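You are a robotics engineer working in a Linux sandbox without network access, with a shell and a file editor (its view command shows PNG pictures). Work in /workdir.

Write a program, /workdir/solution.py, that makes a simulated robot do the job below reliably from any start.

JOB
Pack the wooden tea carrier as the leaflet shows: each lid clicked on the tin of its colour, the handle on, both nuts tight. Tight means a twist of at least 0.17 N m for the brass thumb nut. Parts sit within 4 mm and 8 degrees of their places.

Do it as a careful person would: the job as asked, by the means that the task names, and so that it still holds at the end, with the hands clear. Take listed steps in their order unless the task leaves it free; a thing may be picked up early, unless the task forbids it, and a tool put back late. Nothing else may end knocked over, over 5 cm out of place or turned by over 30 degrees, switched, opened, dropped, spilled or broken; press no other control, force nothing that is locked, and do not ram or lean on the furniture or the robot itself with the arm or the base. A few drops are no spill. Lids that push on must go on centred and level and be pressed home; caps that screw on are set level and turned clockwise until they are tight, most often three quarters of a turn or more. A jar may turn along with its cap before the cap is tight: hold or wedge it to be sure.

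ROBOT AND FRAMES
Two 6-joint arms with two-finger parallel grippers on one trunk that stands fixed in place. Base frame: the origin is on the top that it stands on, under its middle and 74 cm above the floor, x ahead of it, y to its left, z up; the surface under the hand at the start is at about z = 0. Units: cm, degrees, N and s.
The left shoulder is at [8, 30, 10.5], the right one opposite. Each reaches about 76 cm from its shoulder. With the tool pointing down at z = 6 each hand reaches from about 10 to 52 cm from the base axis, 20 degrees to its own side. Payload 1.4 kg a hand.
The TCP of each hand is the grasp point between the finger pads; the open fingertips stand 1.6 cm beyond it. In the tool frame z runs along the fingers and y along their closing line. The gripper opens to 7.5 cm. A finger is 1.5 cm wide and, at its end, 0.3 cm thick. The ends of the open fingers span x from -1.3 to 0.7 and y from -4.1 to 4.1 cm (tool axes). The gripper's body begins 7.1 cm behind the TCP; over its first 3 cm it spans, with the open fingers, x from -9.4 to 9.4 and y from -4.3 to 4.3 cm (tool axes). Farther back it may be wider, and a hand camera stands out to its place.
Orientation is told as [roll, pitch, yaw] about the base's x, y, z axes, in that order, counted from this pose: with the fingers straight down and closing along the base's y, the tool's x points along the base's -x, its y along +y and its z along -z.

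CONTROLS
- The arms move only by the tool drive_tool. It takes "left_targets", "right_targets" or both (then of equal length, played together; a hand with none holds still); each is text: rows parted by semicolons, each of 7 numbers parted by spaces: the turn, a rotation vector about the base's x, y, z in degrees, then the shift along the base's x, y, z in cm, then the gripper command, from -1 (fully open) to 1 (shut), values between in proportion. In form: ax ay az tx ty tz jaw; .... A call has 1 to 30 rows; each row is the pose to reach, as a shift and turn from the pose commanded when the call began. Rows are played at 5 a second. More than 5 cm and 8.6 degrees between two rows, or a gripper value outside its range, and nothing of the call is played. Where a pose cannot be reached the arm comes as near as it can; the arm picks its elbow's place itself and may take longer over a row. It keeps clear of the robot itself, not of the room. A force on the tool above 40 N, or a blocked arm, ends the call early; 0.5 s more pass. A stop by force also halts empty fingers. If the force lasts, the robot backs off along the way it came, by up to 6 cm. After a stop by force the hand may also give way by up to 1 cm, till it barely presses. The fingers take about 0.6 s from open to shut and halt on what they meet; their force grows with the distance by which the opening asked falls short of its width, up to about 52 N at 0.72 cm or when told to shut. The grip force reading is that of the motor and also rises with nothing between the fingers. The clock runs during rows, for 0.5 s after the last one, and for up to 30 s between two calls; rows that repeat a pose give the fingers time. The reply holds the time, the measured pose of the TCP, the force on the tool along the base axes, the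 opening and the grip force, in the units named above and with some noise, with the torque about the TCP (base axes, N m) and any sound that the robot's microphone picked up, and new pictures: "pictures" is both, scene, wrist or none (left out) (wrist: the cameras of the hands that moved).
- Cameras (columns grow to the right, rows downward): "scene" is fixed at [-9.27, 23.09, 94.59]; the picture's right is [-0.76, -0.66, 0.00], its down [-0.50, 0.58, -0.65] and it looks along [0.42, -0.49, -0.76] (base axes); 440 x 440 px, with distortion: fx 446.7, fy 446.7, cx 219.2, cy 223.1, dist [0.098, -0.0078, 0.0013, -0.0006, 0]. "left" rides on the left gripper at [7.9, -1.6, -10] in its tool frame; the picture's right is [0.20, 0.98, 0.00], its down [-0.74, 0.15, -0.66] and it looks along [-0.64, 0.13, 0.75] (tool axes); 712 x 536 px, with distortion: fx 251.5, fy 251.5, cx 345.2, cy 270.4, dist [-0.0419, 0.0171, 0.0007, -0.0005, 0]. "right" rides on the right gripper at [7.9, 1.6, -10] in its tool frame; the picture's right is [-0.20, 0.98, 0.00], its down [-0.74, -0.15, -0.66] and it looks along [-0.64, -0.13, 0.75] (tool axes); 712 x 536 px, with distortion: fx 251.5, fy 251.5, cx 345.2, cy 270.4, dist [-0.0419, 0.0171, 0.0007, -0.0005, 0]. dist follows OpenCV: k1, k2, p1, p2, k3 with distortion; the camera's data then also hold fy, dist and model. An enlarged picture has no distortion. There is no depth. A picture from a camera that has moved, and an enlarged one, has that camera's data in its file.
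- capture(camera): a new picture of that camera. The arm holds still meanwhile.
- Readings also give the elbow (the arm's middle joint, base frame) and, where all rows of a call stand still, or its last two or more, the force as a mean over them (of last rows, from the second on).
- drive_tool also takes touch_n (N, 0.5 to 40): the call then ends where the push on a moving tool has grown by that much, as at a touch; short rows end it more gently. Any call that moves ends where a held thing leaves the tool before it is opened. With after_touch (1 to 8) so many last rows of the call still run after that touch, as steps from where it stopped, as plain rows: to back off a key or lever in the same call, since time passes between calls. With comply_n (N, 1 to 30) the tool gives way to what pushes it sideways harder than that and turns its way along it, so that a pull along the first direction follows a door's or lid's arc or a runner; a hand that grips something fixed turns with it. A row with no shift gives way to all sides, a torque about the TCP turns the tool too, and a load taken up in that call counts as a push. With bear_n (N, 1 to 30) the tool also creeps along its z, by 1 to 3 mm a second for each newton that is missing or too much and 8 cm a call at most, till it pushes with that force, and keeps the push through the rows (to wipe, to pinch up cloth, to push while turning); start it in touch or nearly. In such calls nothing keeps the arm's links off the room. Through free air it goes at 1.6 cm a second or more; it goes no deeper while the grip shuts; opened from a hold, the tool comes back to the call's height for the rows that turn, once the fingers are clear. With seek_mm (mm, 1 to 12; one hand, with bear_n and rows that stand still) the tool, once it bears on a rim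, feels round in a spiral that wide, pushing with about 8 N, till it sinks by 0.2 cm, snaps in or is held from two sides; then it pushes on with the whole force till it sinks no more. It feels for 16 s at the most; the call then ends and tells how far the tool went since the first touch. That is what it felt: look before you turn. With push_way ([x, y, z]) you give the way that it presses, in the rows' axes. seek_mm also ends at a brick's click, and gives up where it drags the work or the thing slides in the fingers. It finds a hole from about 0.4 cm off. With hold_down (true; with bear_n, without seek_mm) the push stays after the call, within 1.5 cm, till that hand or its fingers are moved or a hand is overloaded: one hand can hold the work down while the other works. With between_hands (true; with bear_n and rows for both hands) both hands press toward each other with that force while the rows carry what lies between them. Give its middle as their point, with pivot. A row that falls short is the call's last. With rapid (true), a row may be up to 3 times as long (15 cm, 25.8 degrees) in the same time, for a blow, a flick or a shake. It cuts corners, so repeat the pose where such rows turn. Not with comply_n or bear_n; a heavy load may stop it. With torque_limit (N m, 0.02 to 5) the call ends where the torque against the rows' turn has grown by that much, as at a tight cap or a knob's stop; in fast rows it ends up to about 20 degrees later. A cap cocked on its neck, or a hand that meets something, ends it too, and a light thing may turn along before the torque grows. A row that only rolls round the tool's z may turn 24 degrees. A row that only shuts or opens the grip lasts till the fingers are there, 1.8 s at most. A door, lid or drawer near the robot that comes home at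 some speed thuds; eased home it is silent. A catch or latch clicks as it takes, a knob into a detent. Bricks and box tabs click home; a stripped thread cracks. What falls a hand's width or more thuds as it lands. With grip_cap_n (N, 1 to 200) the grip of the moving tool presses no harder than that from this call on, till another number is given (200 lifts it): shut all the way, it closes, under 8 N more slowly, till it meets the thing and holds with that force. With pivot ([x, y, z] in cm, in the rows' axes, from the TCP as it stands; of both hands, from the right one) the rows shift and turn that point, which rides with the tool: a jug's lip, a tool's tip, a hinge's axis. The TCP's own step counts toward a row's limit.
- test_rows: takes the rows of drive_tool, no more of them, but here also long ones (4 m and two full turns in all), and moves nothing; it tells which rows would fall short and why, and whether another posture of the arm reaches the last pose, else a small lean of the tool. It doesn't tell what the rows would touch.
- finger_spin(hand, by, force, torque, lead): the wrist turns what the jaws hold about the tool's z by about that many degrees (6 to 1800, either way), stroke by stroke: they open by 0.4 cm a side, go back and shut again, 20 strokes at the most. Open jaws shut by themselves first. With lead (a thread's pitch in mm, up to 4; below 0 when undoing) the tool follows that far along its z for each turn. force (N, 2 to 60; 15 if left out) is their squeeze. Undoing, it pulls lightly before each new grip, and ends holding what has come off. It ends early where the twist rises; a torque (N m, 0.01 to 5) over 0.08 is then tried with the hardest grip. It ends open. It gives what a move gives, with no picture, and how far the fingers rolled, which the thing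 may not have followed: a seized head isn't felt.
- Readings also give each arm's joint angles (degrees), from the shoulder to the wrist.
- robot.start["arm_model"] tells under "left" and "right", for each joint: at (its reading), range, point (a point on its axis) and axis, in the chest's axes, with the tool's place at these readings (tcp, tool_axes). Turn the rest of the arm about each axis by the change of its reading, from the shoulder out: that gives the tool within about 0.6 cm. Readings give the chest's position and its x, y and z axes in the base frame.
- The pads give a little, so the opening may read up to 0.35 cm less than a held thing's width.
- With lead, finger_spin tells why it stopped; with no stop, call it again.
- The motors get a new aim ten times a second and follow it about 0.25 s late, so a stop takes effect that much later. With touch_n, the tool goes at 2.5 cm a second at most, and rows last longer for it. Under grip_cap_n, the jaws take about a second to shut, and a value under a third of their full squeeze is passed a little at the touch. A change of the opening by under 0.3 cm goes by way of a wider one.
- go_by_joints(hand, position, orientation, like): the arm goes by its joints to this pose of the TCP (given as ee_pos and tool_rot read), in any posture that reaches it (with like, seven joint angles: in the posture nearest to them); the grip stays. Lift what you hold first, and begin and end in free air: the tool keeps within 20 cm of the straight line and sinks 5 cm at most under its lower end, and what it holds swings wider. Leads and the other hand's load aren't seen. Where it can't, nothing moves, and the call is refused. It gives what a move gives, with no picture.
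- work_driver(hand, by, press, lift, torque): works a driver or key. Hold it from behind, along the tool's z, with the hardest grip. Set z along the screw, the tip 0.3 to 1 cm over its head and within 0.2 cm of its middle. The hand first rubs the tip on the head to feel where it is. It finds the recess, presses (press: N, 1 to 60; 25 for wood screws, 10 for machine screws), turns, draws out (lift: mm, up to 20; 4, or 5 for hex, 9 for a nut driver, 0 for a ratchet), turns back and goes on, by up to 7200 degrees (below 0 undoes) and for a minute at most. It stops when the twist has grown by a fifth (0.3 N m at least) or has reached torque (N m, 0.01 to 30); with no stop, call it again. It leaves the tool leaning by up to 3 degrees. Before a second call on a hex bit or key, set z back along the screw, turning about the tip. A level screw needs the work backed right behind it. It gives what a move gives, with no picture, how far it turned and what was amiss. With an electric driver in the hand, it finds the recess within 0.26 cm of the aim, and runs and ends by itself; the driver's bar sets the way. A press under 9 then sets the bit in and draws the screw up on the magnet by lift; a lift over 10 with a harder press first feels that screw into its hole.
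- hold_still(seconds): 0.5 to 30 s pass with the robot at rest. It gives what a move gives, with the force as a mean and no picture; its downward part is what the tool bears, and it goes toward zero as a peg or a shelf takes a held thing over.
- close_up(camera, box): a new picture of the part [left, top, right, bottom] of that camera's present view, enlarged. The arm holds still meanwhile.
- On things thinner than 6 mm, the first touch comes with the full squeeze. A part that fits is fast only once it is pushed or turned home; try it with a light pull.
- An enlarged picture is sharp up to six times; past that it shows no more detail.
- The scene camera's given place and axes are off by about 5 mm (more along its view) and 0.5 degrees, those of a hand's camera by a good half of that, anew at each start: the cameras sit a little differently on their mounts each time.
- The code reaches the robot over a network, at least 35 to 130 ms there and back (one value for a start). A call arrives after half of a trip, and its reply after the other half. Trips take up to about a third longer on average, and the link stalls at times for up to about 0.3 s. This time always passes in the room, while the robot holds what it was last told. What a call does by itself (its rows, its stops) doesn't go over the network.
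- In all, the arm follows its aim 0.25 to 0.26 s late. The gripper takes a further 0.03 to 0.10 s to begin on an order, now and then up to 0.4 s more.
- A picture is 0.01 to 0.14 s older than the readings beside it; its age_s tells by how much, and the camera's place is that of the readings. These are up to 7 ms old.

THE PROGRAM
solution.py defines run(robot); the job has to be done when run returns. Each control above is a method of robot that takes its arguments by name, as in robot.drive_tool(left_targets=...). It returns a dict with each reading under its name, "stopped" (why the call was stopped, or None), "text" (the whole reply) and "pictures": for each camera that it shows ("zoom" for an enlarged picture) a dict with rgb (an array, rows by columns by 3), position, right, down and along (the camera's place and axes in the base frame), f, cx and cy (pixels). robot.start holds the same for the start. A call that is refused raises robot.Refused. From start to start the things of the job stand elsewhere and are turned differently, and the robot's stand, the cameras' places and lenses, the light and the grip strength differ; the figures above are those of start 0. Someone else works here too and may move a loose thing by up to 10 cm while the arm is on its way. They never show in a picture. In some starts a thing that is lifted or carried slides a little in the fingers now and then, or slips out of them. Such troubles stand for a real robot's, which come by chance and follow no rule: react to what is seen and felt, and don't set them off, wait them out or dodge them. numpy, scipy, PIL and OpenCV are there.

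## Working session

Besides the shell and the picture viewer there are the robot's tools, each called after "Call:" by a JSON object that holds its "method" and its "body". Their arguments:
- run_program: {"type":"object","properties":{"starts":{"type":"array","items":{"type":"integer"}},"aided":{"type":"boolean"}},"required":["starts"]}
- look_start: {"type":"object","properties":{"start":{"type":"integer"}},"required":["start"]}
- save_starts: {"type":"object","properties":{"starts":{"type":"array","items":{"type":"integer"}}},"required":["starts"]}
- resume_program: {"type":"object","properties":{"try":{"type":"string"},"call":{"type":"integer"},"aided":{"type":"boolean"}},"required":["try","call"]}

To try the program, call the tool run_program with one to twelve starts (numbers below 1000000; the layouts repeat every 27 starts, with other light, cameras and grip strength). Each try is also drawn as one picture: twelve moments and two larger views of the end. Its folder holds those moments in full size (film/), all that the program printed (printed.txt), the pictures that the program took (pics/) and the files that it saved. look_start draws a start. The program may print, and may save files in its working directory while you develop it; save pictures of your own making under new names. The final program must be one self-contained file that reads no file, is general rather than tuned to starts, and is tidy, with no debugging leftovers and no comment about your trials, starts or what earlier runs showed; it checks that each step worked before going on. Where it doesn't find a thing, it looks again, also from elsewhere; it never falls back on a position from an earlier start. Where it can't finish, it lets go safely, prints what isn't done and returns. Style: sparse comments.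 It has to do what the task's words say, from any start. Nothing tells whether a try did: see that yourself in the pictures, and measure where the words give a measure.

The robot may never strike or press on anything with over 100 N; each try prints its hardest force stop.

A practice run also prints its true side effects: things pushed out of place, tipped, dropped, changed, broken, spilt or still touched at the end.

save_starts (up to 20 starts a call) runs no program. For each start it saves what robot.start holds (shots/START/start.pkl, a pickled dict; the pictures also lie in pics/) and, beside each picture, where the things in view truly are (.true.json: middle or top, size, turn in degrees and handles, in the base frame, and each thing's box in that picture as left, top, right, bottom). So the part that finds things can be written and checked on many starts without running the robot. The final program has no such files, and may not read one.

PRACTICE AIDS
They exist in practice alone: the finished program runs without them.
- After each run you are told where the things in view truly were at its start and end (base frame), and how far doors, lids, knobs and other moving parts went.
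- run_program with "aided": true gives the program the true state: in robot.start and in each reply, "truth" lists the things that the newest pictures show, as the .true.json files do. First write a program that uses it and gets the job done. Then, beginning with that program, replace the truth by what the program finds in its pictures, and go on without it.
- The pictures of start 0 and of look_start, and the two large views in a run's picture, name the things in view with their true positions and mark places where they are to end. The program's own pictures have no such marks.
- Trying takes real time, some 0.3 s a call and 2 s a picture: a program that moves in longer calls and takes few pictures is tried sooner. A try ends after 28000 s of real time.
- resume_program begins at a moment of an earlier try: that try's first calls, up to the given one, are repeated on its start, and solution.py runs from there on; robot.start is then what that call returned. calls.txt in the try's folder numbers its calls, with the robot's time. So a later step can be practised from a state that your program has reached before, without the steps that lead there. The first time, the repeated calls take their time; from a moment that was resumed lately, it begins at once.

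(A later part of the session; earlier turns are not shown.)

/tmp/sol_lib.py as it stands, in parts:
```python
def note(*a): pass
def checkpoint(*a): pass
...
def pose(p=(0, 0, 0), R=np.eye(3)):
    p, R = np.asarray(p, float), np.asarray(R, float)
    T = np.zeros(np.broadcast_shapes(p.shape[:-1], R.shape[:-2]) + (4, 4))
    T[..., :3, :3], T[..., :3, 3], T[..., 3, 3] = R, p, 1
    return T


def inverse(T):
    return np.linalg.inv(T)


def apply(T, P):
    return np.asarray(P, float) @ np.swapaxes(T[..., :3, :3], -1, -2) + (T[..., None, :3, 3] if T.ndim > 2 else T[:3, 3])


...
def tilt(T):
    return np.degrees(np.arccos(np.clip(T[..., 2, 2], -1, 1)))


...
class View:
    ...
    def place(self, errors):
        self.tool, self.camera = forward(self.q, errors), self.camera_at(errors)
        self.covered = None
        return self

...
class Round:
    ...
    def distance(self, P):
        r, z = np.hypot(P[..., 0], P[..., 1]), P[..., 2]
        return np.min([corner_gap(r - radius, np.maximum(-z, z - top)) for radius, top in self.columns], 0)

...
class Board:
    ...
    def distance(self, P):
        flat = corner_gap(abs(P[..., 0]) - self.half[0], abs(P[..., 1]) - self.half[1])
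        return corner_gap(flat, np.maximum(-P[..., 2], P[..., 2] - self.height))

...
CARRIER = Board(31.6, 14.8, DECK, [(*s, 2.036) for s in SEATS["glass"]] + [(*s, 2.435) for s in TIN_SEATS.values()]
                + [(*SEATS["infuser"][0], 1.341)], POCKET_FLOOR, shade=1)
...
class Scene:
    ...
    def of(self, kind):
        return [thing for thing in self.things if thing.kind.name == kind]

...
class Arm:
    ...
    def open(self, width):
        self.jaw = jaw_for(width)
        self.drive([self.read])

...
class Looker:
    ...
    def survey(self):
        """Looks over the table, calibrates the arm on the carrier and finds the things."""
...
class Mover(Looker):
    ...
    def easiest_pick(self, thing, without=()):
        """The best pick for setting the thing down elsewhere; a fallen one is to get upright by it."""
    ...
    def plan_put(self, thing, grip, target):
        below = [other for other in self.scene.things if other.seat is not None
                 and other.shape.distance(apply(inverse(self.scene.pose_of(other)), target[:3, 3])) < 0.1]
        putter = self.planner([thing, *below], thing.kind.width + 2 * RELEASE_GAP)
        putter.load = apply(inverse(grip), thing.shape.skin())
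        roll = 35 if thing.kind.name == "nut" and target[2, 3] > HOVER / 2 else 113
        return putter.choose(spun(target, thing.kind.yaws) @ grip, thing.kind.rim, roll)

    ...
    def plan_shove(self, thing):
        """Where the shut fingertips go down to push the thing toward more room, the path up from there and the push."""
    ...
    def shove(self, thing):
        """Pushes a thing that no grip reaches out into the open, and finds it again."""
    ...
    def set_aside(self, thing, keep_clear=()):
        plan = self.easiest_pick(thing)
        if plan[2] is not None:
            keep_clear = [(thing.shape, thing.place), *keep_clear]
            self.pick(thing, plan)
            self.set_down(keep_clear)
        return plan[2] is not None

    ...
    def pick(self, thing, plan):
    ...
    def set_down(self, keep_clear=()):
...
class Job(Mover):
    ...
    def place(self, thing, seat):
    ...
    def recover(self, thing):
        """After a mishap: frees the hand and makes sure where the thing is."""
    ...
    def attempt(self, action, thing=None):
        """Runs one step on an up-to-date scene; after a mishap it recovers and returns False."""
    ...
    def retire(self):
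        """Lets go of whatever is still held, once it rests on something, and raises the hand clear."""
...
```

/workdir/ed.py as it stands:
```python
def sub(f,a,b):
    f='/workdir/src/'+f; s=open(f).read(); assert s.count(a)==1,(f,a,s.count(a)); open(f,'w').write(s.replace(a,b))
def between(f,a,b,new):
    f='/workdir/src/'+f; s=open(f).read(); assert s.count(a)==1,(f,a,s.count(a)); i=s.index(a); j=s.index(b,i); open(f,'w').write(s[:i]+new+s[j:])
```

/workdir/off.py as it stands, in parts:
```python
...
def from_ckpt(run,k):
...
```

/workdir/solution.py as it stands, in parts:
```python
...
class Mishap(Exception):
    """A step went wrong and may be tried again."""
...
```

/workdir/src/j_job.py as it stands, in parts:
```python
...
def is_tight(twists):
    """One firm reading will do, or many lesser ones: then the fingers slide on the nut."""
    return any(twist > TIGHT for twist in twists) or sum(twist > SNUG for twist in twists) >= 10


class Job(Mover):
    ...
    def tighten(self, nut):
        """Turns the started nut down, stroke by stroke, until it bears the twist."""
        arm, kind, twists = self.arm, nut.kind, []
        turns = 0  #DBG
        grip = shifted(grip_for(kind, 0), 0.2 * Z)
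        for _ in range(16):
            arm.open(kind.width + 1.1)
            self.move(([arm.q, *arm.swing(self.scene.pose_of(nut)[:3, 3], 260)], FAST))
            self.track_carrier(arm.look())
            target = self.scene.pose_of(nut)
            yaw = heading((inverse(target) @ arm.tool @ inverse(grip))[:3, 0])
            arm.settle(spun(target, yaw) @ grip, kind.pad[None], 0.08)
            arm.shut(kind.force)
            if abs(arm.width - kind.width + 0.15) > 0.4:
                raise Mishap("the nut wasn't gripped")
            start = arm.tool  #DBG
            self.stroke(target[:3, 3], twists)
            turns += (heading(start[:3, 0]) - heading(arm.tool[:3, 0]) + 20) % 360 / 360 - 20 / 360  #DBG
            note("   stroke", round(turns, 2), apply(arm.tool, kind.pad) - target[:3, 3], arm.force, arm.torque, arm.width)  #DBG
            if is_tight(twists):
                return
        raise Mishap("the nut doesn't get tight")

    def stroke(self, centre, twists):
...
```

```bash
cd /workdir && ls runs/032_start133 runs/032_start133/film | head -40; cat runs/032_start133/printed.txt | head -30; head -c 2500 runs/032_start133/notes.txt
```

```text
runs/032_start133:
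calls.txt
ckpt.pkl
film
film.png
log.pkl
notes.txt
pics
printed.txt
solution.py

runs/032_start133/film:
00_0s.png
01_54s.png
02_118s.png
03_180s.png
04_275s.png
05_382s.png
06_588s.png
07_811s.png
08_1055s.png
09_1239s.png
10_1453s.png
11_1694s.png
calls 246 shots 35 cpu 30
   >> call 1 hold_still t 1049.7 [22.93, -15.72, 14.85] [-0.9, -0.4, -0.1] | stops so far: 4, the hardest at 55 N
   cross gap 3.0
   >> call 2 drive_tool t 1052.1 [17.02, -18.45, 20.22] [2.4, -0.2, 1.4] | stops so far: 4, the hardest at 55 N
   cross gap 3.0
   >> call 4 drive_tool t 1055.1 [31.15, -18.72, 22.3] [-0.8, 0.1, -0.4] | stops so far: 4, the hardest at 55 N
   cross gap 3.0
   >> call 6 drive_tool t 1060.3 [23.38, -8.19, 22.59] [-0.3, -2.2, -2.5] | stops so far: 4, the hardest at 55 N
      peak 0 0.72 [ 24.48 -10.73   0.42] [ 0.14 -0.09 -0.99]
      peak 247 0.39 [40.76 -3.82  1.49] [0.72 0.06 0.69]
      peak 251 0.38 [18.94 -9.22  0.39] [0.05 0.84 0.54]
      peak 256 0.37 [ 28.17 -27.5    9.14] [ 0.81 -0.4  -0.44]
      peak 259 0.37 [ 28.08 -27.6    9.04] [-0.18 -0.36 -0.92]
         end #2 1 0.09
         end #0 1 0.14
         end #1 1 0.11
   joint 0.78 0.87 [ 24.48 -10.68   1.07] 177 vote -1.22
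   cand nut [ 24.42 -10.75   1.31] 180 -76 0.9 yellow
         end #2 1 0.09
         end #0 1 0.14
         end #1 1 0.1
   joint 0.77 0.85 [ 24.5  -10.7    1.07] 178 vote -1.29
   cand nut [ 24.42 -10.74   1.31] 180 -134 0.91 yellow
         end #2 -1 0.09
         end #0 -1 0.22
         end #1 -1 0.11
   joint 0.74 0.81 [ 24.49 -10.68   0.03] 2 vote 0.91
   cand nut [ 24.49 -10.69   0.  ] 0 0 0.8 yellow
         end #2 -1 0.09
         end #0 -1 0.22
         end #1 -1 0.1
   joint 0.73 0.78 [ 24.52 -10.74   0.03] 5 vote 0.95
   cand nut [ 24.49 -10.69   0.  ] 0 0 0.81 yellow
CHECKPOINT 0 call 617 done 16
fetch nut picks [0.64] puts [0.52] 0 0.14
pick nut [ 39.11 -55.49] cost 0.64 q [-37.  46.  64.  73.  90.  -3.] [-37.  27.  61.  87.  90.  -3.]
   cross gap 3.0
   >> call 8 drive_tool t 1076.8 [34.7, -51.8, 16.82] [-2.0, 2.4, -2.3] | stops so far: 4, the hardest at 55 N
         end #3 -1 0.12
   locate #3 nut 0.83 [-0.19 -0.03  0.    0.    0.    0.  ] vote 0.34
         end #3 -1 0.12
   locate #3 nut 0.83 [-0.2  -0.03  0.    0.    0.    0.  ] vote 0.34
   >> call 10 drive_tool t 1080.0 [38.4, -54.46, 4.62] [0.0, -0.7, 1.9] | stops so far: 4, the hardest at 55 N
         end #4 -1 0.16
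   locate #4 nut 0.81 [0.09 0.1  0.   0.   0.   0.  ] vote 0.31
   >> call 12 drive_tool t 1081.7 [38.14, -54.4, 2.74] [0.7, -1.8, 4.3] | stops so far: 4, the hardest at 55 N
      settle [ 0.14 -0.11 -0.39] 0.5
   >> call 13 drive_tool t 1082.5 [38.15, -54.38, 2.61] [-5.1, 2.3, 5.0] | stops so far: 4, the hardest at 55 N
      settle [ 0.14 -0.13 -0.25] 0.7
```

View /workdir/runs/032_start133/film.png

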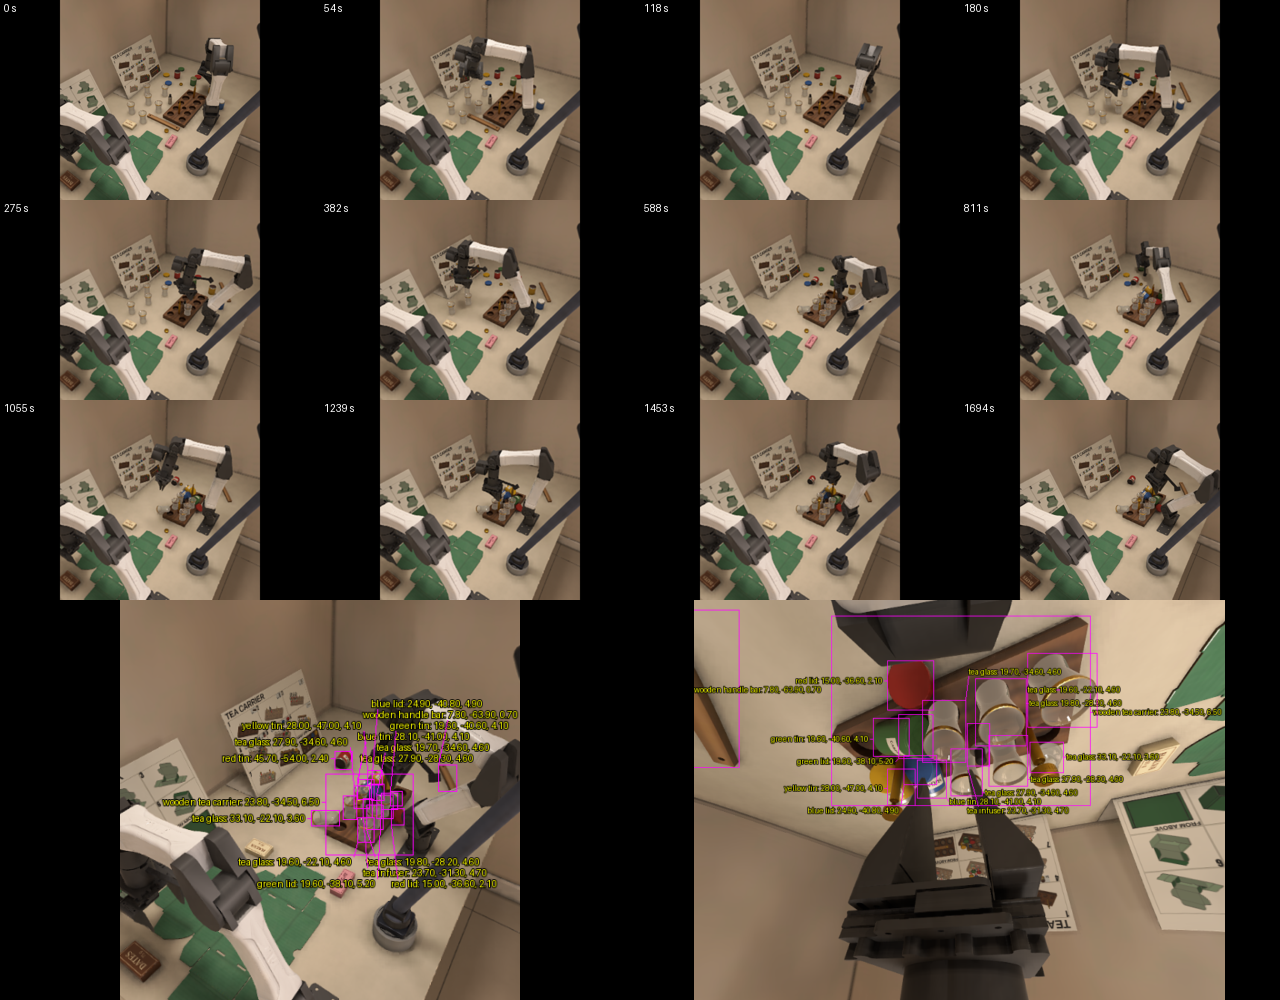

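```bash
cd /workdir && cat exp8.py; grep -nE "stopped|force" runs/032_start133/calls.txt | head -12 | cut -c1-200; sed -n 1,5p runs/032_start133/calls.txt | cut -c1-200; sed -n 1,5p runs/031_start133/calls.txt | cut -c1-200; grep -c . runs/032_start133/notes.txt; grep -E "MISHAP|shove" runs/032_start133/notes.txt | head -20
```

```text
# practice only: lets go of chosen things on the way, to rehearse the recovery
DROPS = {"tin": [0.3, 0.6, None, 0.5], "lid": [0.4, 0.6, 0.5, 0.7], "nut": [0.4, 0.5]}
SKIP = ("infuser", "glass")
_place, _travel, _fetch = Job.place, Looker.travel, Mover.fetch


def fetch(self, thing, seat):
    self.doom = None
    _fetch(self, thing, seat)
    if thing.last is None and DROPS.get(thing.kind.name):
        self.doom = DROPS[thing.kind.name].pop(0)


def travel(self, q):
    share = getattr(self, "doom", None)
    if share is None or not self.held:
        return _travel(self, q)
    self.doom, arm, thing = None, self.arm, self.held
    planner = self.planner(); up = self.way_up(planner); path, _ = planner.cross(up[-1], np.array(q, float))
    T = forward(path, self.scene.cal.errors)
    if share <= 1:
        out = CARRIER.distance(apply(inverse(self.scene.cal.carrier), T[:, :3, 3] * [1, 1, 0] + Z)) > 7
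        n = max(2, int(np.logical_and.accumulate(out).sum() * share))
    else:
        n = max(2, int(len(path) * (share - 1)) - 1)
    self.move((up, SLOW), (path[1:n], CARRY))
    rows = rows_for(forward(path[n - 1:n + 3]), arm.read, -1.0)
    arm.take(arm.robot.drive_tool(right_targets=rows))
    arm.shut(20); self.held = None; thing.lose(arm.tool[:2, 3])
    note("DROPPED", thing.name, arm.tool[:3, 3])
    raise Mishap("dropped on purpose")


Mover.fetch, Looker.travel = fetch, travel
_next = Job.next_step
Job.next_step = lambda self, kind: None if kind in SKIP else _next(self, kind)
1 2.2 s drive_tool
2 6.2 s drive_tool
3 6.3 s capture
4 8.3 s drive_tool
5 8.4 s capture
1 2.2 s drive_tool
2 6.2 s drive_tool
3 6.3 s capture
4 8.3 s drive_tool
5 8.4 s capture
407
```

```bash
cd /workdir && cat > exp9.py <<'E'
# practice only: puts things close to the carrier's end face and rehearses the shove
def run(robot):
    job = Job(robot); job.survey(); sc = job.scene
    ends = sorted((-1, 1), key=lambda s: -apply(sc.cal.carrier, s * 20 * X)[1])
    for thing, s in ((sc.of("nut")[0], ends[0]), (sc.of("lid")[0], ends[0]), (sc.of("glass")[0], None)):
        try:
            if s is not None:
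                xs = np.arange(10, 25, 0.05)
                d = CARRIER.distance(np.outer(s * xs, X) + Z)
                x = xs[(d > thing.shape.radius + 0.25).argmax()]
                spot = sc.cal.carrier @ pose(s * x * X)
                job.pick(thing, job.easiest_pick(thing))
                free = job.free_spot
                job.free_spot = lambda *a: spot
                job.set_down()
                job.free_spot = free
                checkpoint(job)
            before = thing.place
            r = job.shove(thing)
            note("SHOVED", thing.name, r, before[:3, 3], thing.place[:3, 3], tilt(thing.place))
            if s is not None:
                job.set_aside(thing)
        except Mishap as m:
            note("MISHAP", m)
            job.recover(thing)
    job.retire()
E
python3 build.py exp9.py
```

```text
(no output)
```

Call:
{"method": "run_program", "body": {"starts": [133]}}

```text
start 133: the program ran to its end; ended at 89 s after 39 calls; force stops 0; side effects: tc nut0 is still touched; picture: runs/033_start133/film.png
truly, at the start (base frame, cm): wooden tea carrier middle [22.7, -34.0, 6.5], turned -93.0 degrees; tea glass middle [35.8, -21.5, 3.8], turned -91.0 degrees; tea glass middle [38.6, -9.0, 3.8], turned 76.0 degrees; tea glass middle [45.5, -24.1, 3.8], turned 14.0 degrees; tea glass middle [49.2, -11.5, 3.8], turned 29.0 degrees; tea glass middle [41.4, -37.8, 3.8], turned -50.0 degrees; tea glass middle [52.5, -32.4, 3.8], turned 38.0 degrees; red tin middle [45.3, -62.3, 2.9], turned 86.0 degrees; blue tin middle [5.3, -46.3, 2.9], turned 24.0 degrees; green tin middle [30.7, -60.4, 2.9], turned 47.0 degrees; yellow tin middle [15.3, -57.9, 2.9], turned -50.0 degrees; tea infuser middle [34.0,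 -32.3, 3.9], turned -164.0 degrees; wooden handle bar middle [28.5, -15.0, 0.7], turned 0.0 degrees; red lid middle [31.5, -71.0, 0.6], turned -167.0 degrees; blue lid middle [46.6, -51.3, 0.6], turned 0.0 degrees; green lid middle [48.1, -74.4, 0.6], turned -110.0 degrees
truly, at the end (base frame, cm): wooden tea carrier middle [22.7, -34.0, 6.5], turned -93.0 degrees; tea glass middle [35.8, -21.5, 3.8], turned -91.0 degrees; tea glass middle [38.6, -9.0, 3.8], turned 76.0 degrees; tea glass middle [45.5, -24.1, 3.8], turned 14.0 degrees; tea glass middle [49.2, -11.5, 3.8], turned 29.0 degrees; tea glass middle [52.5, -32.4, 3.8], turned 38.0 degrees; red tin middle [45.3, -62.3, 2.9], turned 86.0 degrees; blue tin middle [5.3, -46.3, 2.9], turned 24.0 degrees; green tin middle [30.7, -60.4, 2.9], turned 47.0 degrees; yellow tin middle [15.3, -57.9, 2.9], turned -50.0 degrees; tea infuser middle [34.0, -32.3, 3.9], turned -164.0 degrees; wooden handle bar middle [28.5, -15.0, 0.7], turned 0.0 degrees; red lid middle [31.5, -71.0, 0.6], turned -167.0 degrees; blue lid middle [46.6, -51.3, 0.6], turned 0.0 degrees; green lid middle [48.1, -74.4, 0.6], turned -110.0 degrees; yellow lid middle [53.8, -60.1, 0.6], turned 134.0 degrees
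^^^^^^^^^^^^^^^^^^^
  File "solution.py", line 1807, in approach
    raise Mishap(f"the {thing.name} can't be put in place in this grip")
<run_path>.Mishap: the nut can't be put in place in this grip

calls 40 shots 18 cpu 30
```

```bash
cd /workdir && cat > exp9.py <<'E'
# practice only: puts things close to the carrier's end face and rehearses the shove
def run(robot):
    job = Job(robot); job.survey(); sc = job.scene
    ends = sorted((-1, 1), key=lambda s: -apply(sc.cal.carrier, s * 20 * X)[1])
    for thing, s in ((sc.of("nut")[0], ends[0]), (sc.of("lid")[0], ends[0]), (sc.of("glass")[0], None)):
        try:
            if s is not None:
                job.pick(thing, job.easiest_pick(thing))
                xs = np.arange(10, 25, 0.2)
                for x in xs[CARRIER.distance(np.outer(s * xs, X) + Z) > thing.shape.radius + 0.25]:
                    spot = sc.cal.carrier @ pose(s * x * X)
                    if job.plan_put(thing, inverse(job.grip), spot)[0] < 8:
                        break
                note("SPOT", x, spot[:3, 3], CARRIER.distance(np.array([s * x * X + Z])) - thing.shape.radius)
                job.free_spot = lambda *a: spot
                try:
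                    job.set_down()
                finally:
                    del job.free_spot
                checkpoint(job)
            before = thing.place
            r = job.shove(thing)
            note("SHOVED", thing.name, r, before[:3, 3], thing.place[:3, 3], tilt(thing.place))
            if s is not None:
                job.set_aside(thing)
        except Mishap as m:
            note("MISHAP", m)
            job.recover(thing)
    job.retire()
E
python3 build.py exp9.py; cat > t48.py <<'E'
from off import *
import sol_lib
sol_lib.note=lambda *a: print(*a) if a[0].startswith('shove') else None
job=from_ckpt('runs/031_start133',0); sc=job.scene
ends = sorted((-1, 1), key=lambda s: -apply(sc.cal.carrier, s * 20 * X)[1]); s=ends[0]
for thing in (sc.of("nut")[0], sc.of("lid")[0]):
    c,T,p=job.easiest_pick(thing); job.held=thing; job.grip=inverse(T)@thing.place
    xs = np.arange(10, 25, 0.2)
    for x in xs[CARRIER.distance(np.outer(s * xs, X) + Z) > thing.shape.radius + 0.25]:
        spot = sc.cal.carrier @ pose(s * x * X)
        if job.plan_put(thing, inverse(job.grip), spot)[0] < 8: break
    print(x, spot[:3,3], CARRIER.distance(np.array([s * x * X + Z])) - thing.shape.radius)
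    job.held=None; old=thing.place; thing.place=spot
    print(job.plan_shove(thing)[2]); thing.place=old
print(job.plan_shove(sc.of("glass")[0])[2], sc.of("glass")[0].place[:3,3])
E
python3 t48.py
```

```text
17.399999999999974 [ 24.707 -16.834   0.   ] [0.37]
shove nut 69 4.760838301524066 [ 52. -20. 146.  44. 117.  67.]
[5.949 0.783 0.   ]
18.79999999999997 [ 24.776 -15.436   0.   ] [0.4]
shove red lid 92 3.4354635215565517 [ 55. -24. 149.  40. 114.  55.]
[5.949 0.783 0.   ]
shove glass 296 6.167351657187501 [ 32.  53.  53.  78.  90. -84.]
[ 2.296 -5.543  0.   ] [ 50.476 -11.811   0.   ]
```

Call:
{"method": "run_program", "body": {"starts": [106]}}

```text
start 106: the program ran to its end; ended at 232 s after 98 calls; force stops 0; side effects: none; picture: runs/034_start106/film.png
truly, at the start (base frame, cm): wooden tea carrier middle [22.7, -34.0, 6.5], turned -93.0 degrees; tea glass middle [35.8, -21.5, 3.8], turned -91.0 degrees; tea glass middle [38.6, -9.0, 3.8], turned 76.0 degrees; tea glass middle [45.5, -24.1, 3.8], turned 14.0 degrees; tea glass middle [49.2, -11.5, 3.8], turned 29.0 degrees; tea glass middle [41.4, -37.8, 3.8], turned -50.0 degrees; tea glass middle [52.5, -32.4, 3.8], turned 38.0 degrees; red tin middle [45.3, -62.3, 2.9], turned 86.0 degrees; blue tin middle [5.3, -46.3, 2.9], turned 24.0 degrees; green tin middle [30.7, -60.4, 2.9], turned 47.0 degrees; yellow tin middle [15.3, -57.9, 2.9], turned -50.0 degrees; tea infuser middle [34.0, -32.3, 3.9], turned -164.0 degrees; wooden handle bar middle [28.5, -15.0, 0.7], turned 0.0 degrees; red lid middle [31.5, -71.0, 0.6], turned -167.0 degrees; blue lid middle [46.6, -51.3, 0.6], turned 0.0 degrees; green lid middle [48.1, -74.4, 0.6], turned -110.0 degrees
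truly, at the end (base frame, cm): wooden tea carrier middle [22.7, -34.0, 6.5], turned -93.0 degrees; tea glass middle [35.8, -21.5, 3.8], turned -91.0 degrees; tea glass middle [38.6, -9.0, 3.8], turned 76.0 degrees; tea glass middle [45.5, -24.1, 3.8], turned 14.0 degrees; tea glass middle [51.3, -15.7, 3.8], turned 31.0 degrees; tea glass middle [41.4, -37.8, 3.8], turned -50.0 degrees; tea glass middle [52.5, -32.4, 3.8], turned 38.0 degrees; red tin middle [45.3, -62.3, 2.9], turned 86.0 degrees; blue tin middle [5.3, -46.3, 2.9], turned 24.0 degrees; green tin middle [30.7, -60.4, 2.9], turned 47.0 degrees; yellow tin middle [15.3, -57.9, 2.9], turned -50.0 degrees; tea infuser middle [34.0, -32.3, 3.9], turned -164.0 degrees; wooden handle bar middle [8.1, -68.1, 0.7], turned -92.0 degrees; red lid middle [40.1, -68.6, 0.6], turned -164.0 degrees; blue lid middle [46.6, -51.3, 0.6], turned 0.0 degrees; green lid middle [48.1, -74.4, 0.6], turned -110.0 degrees
calls 99 shots 32 cpu 68
```

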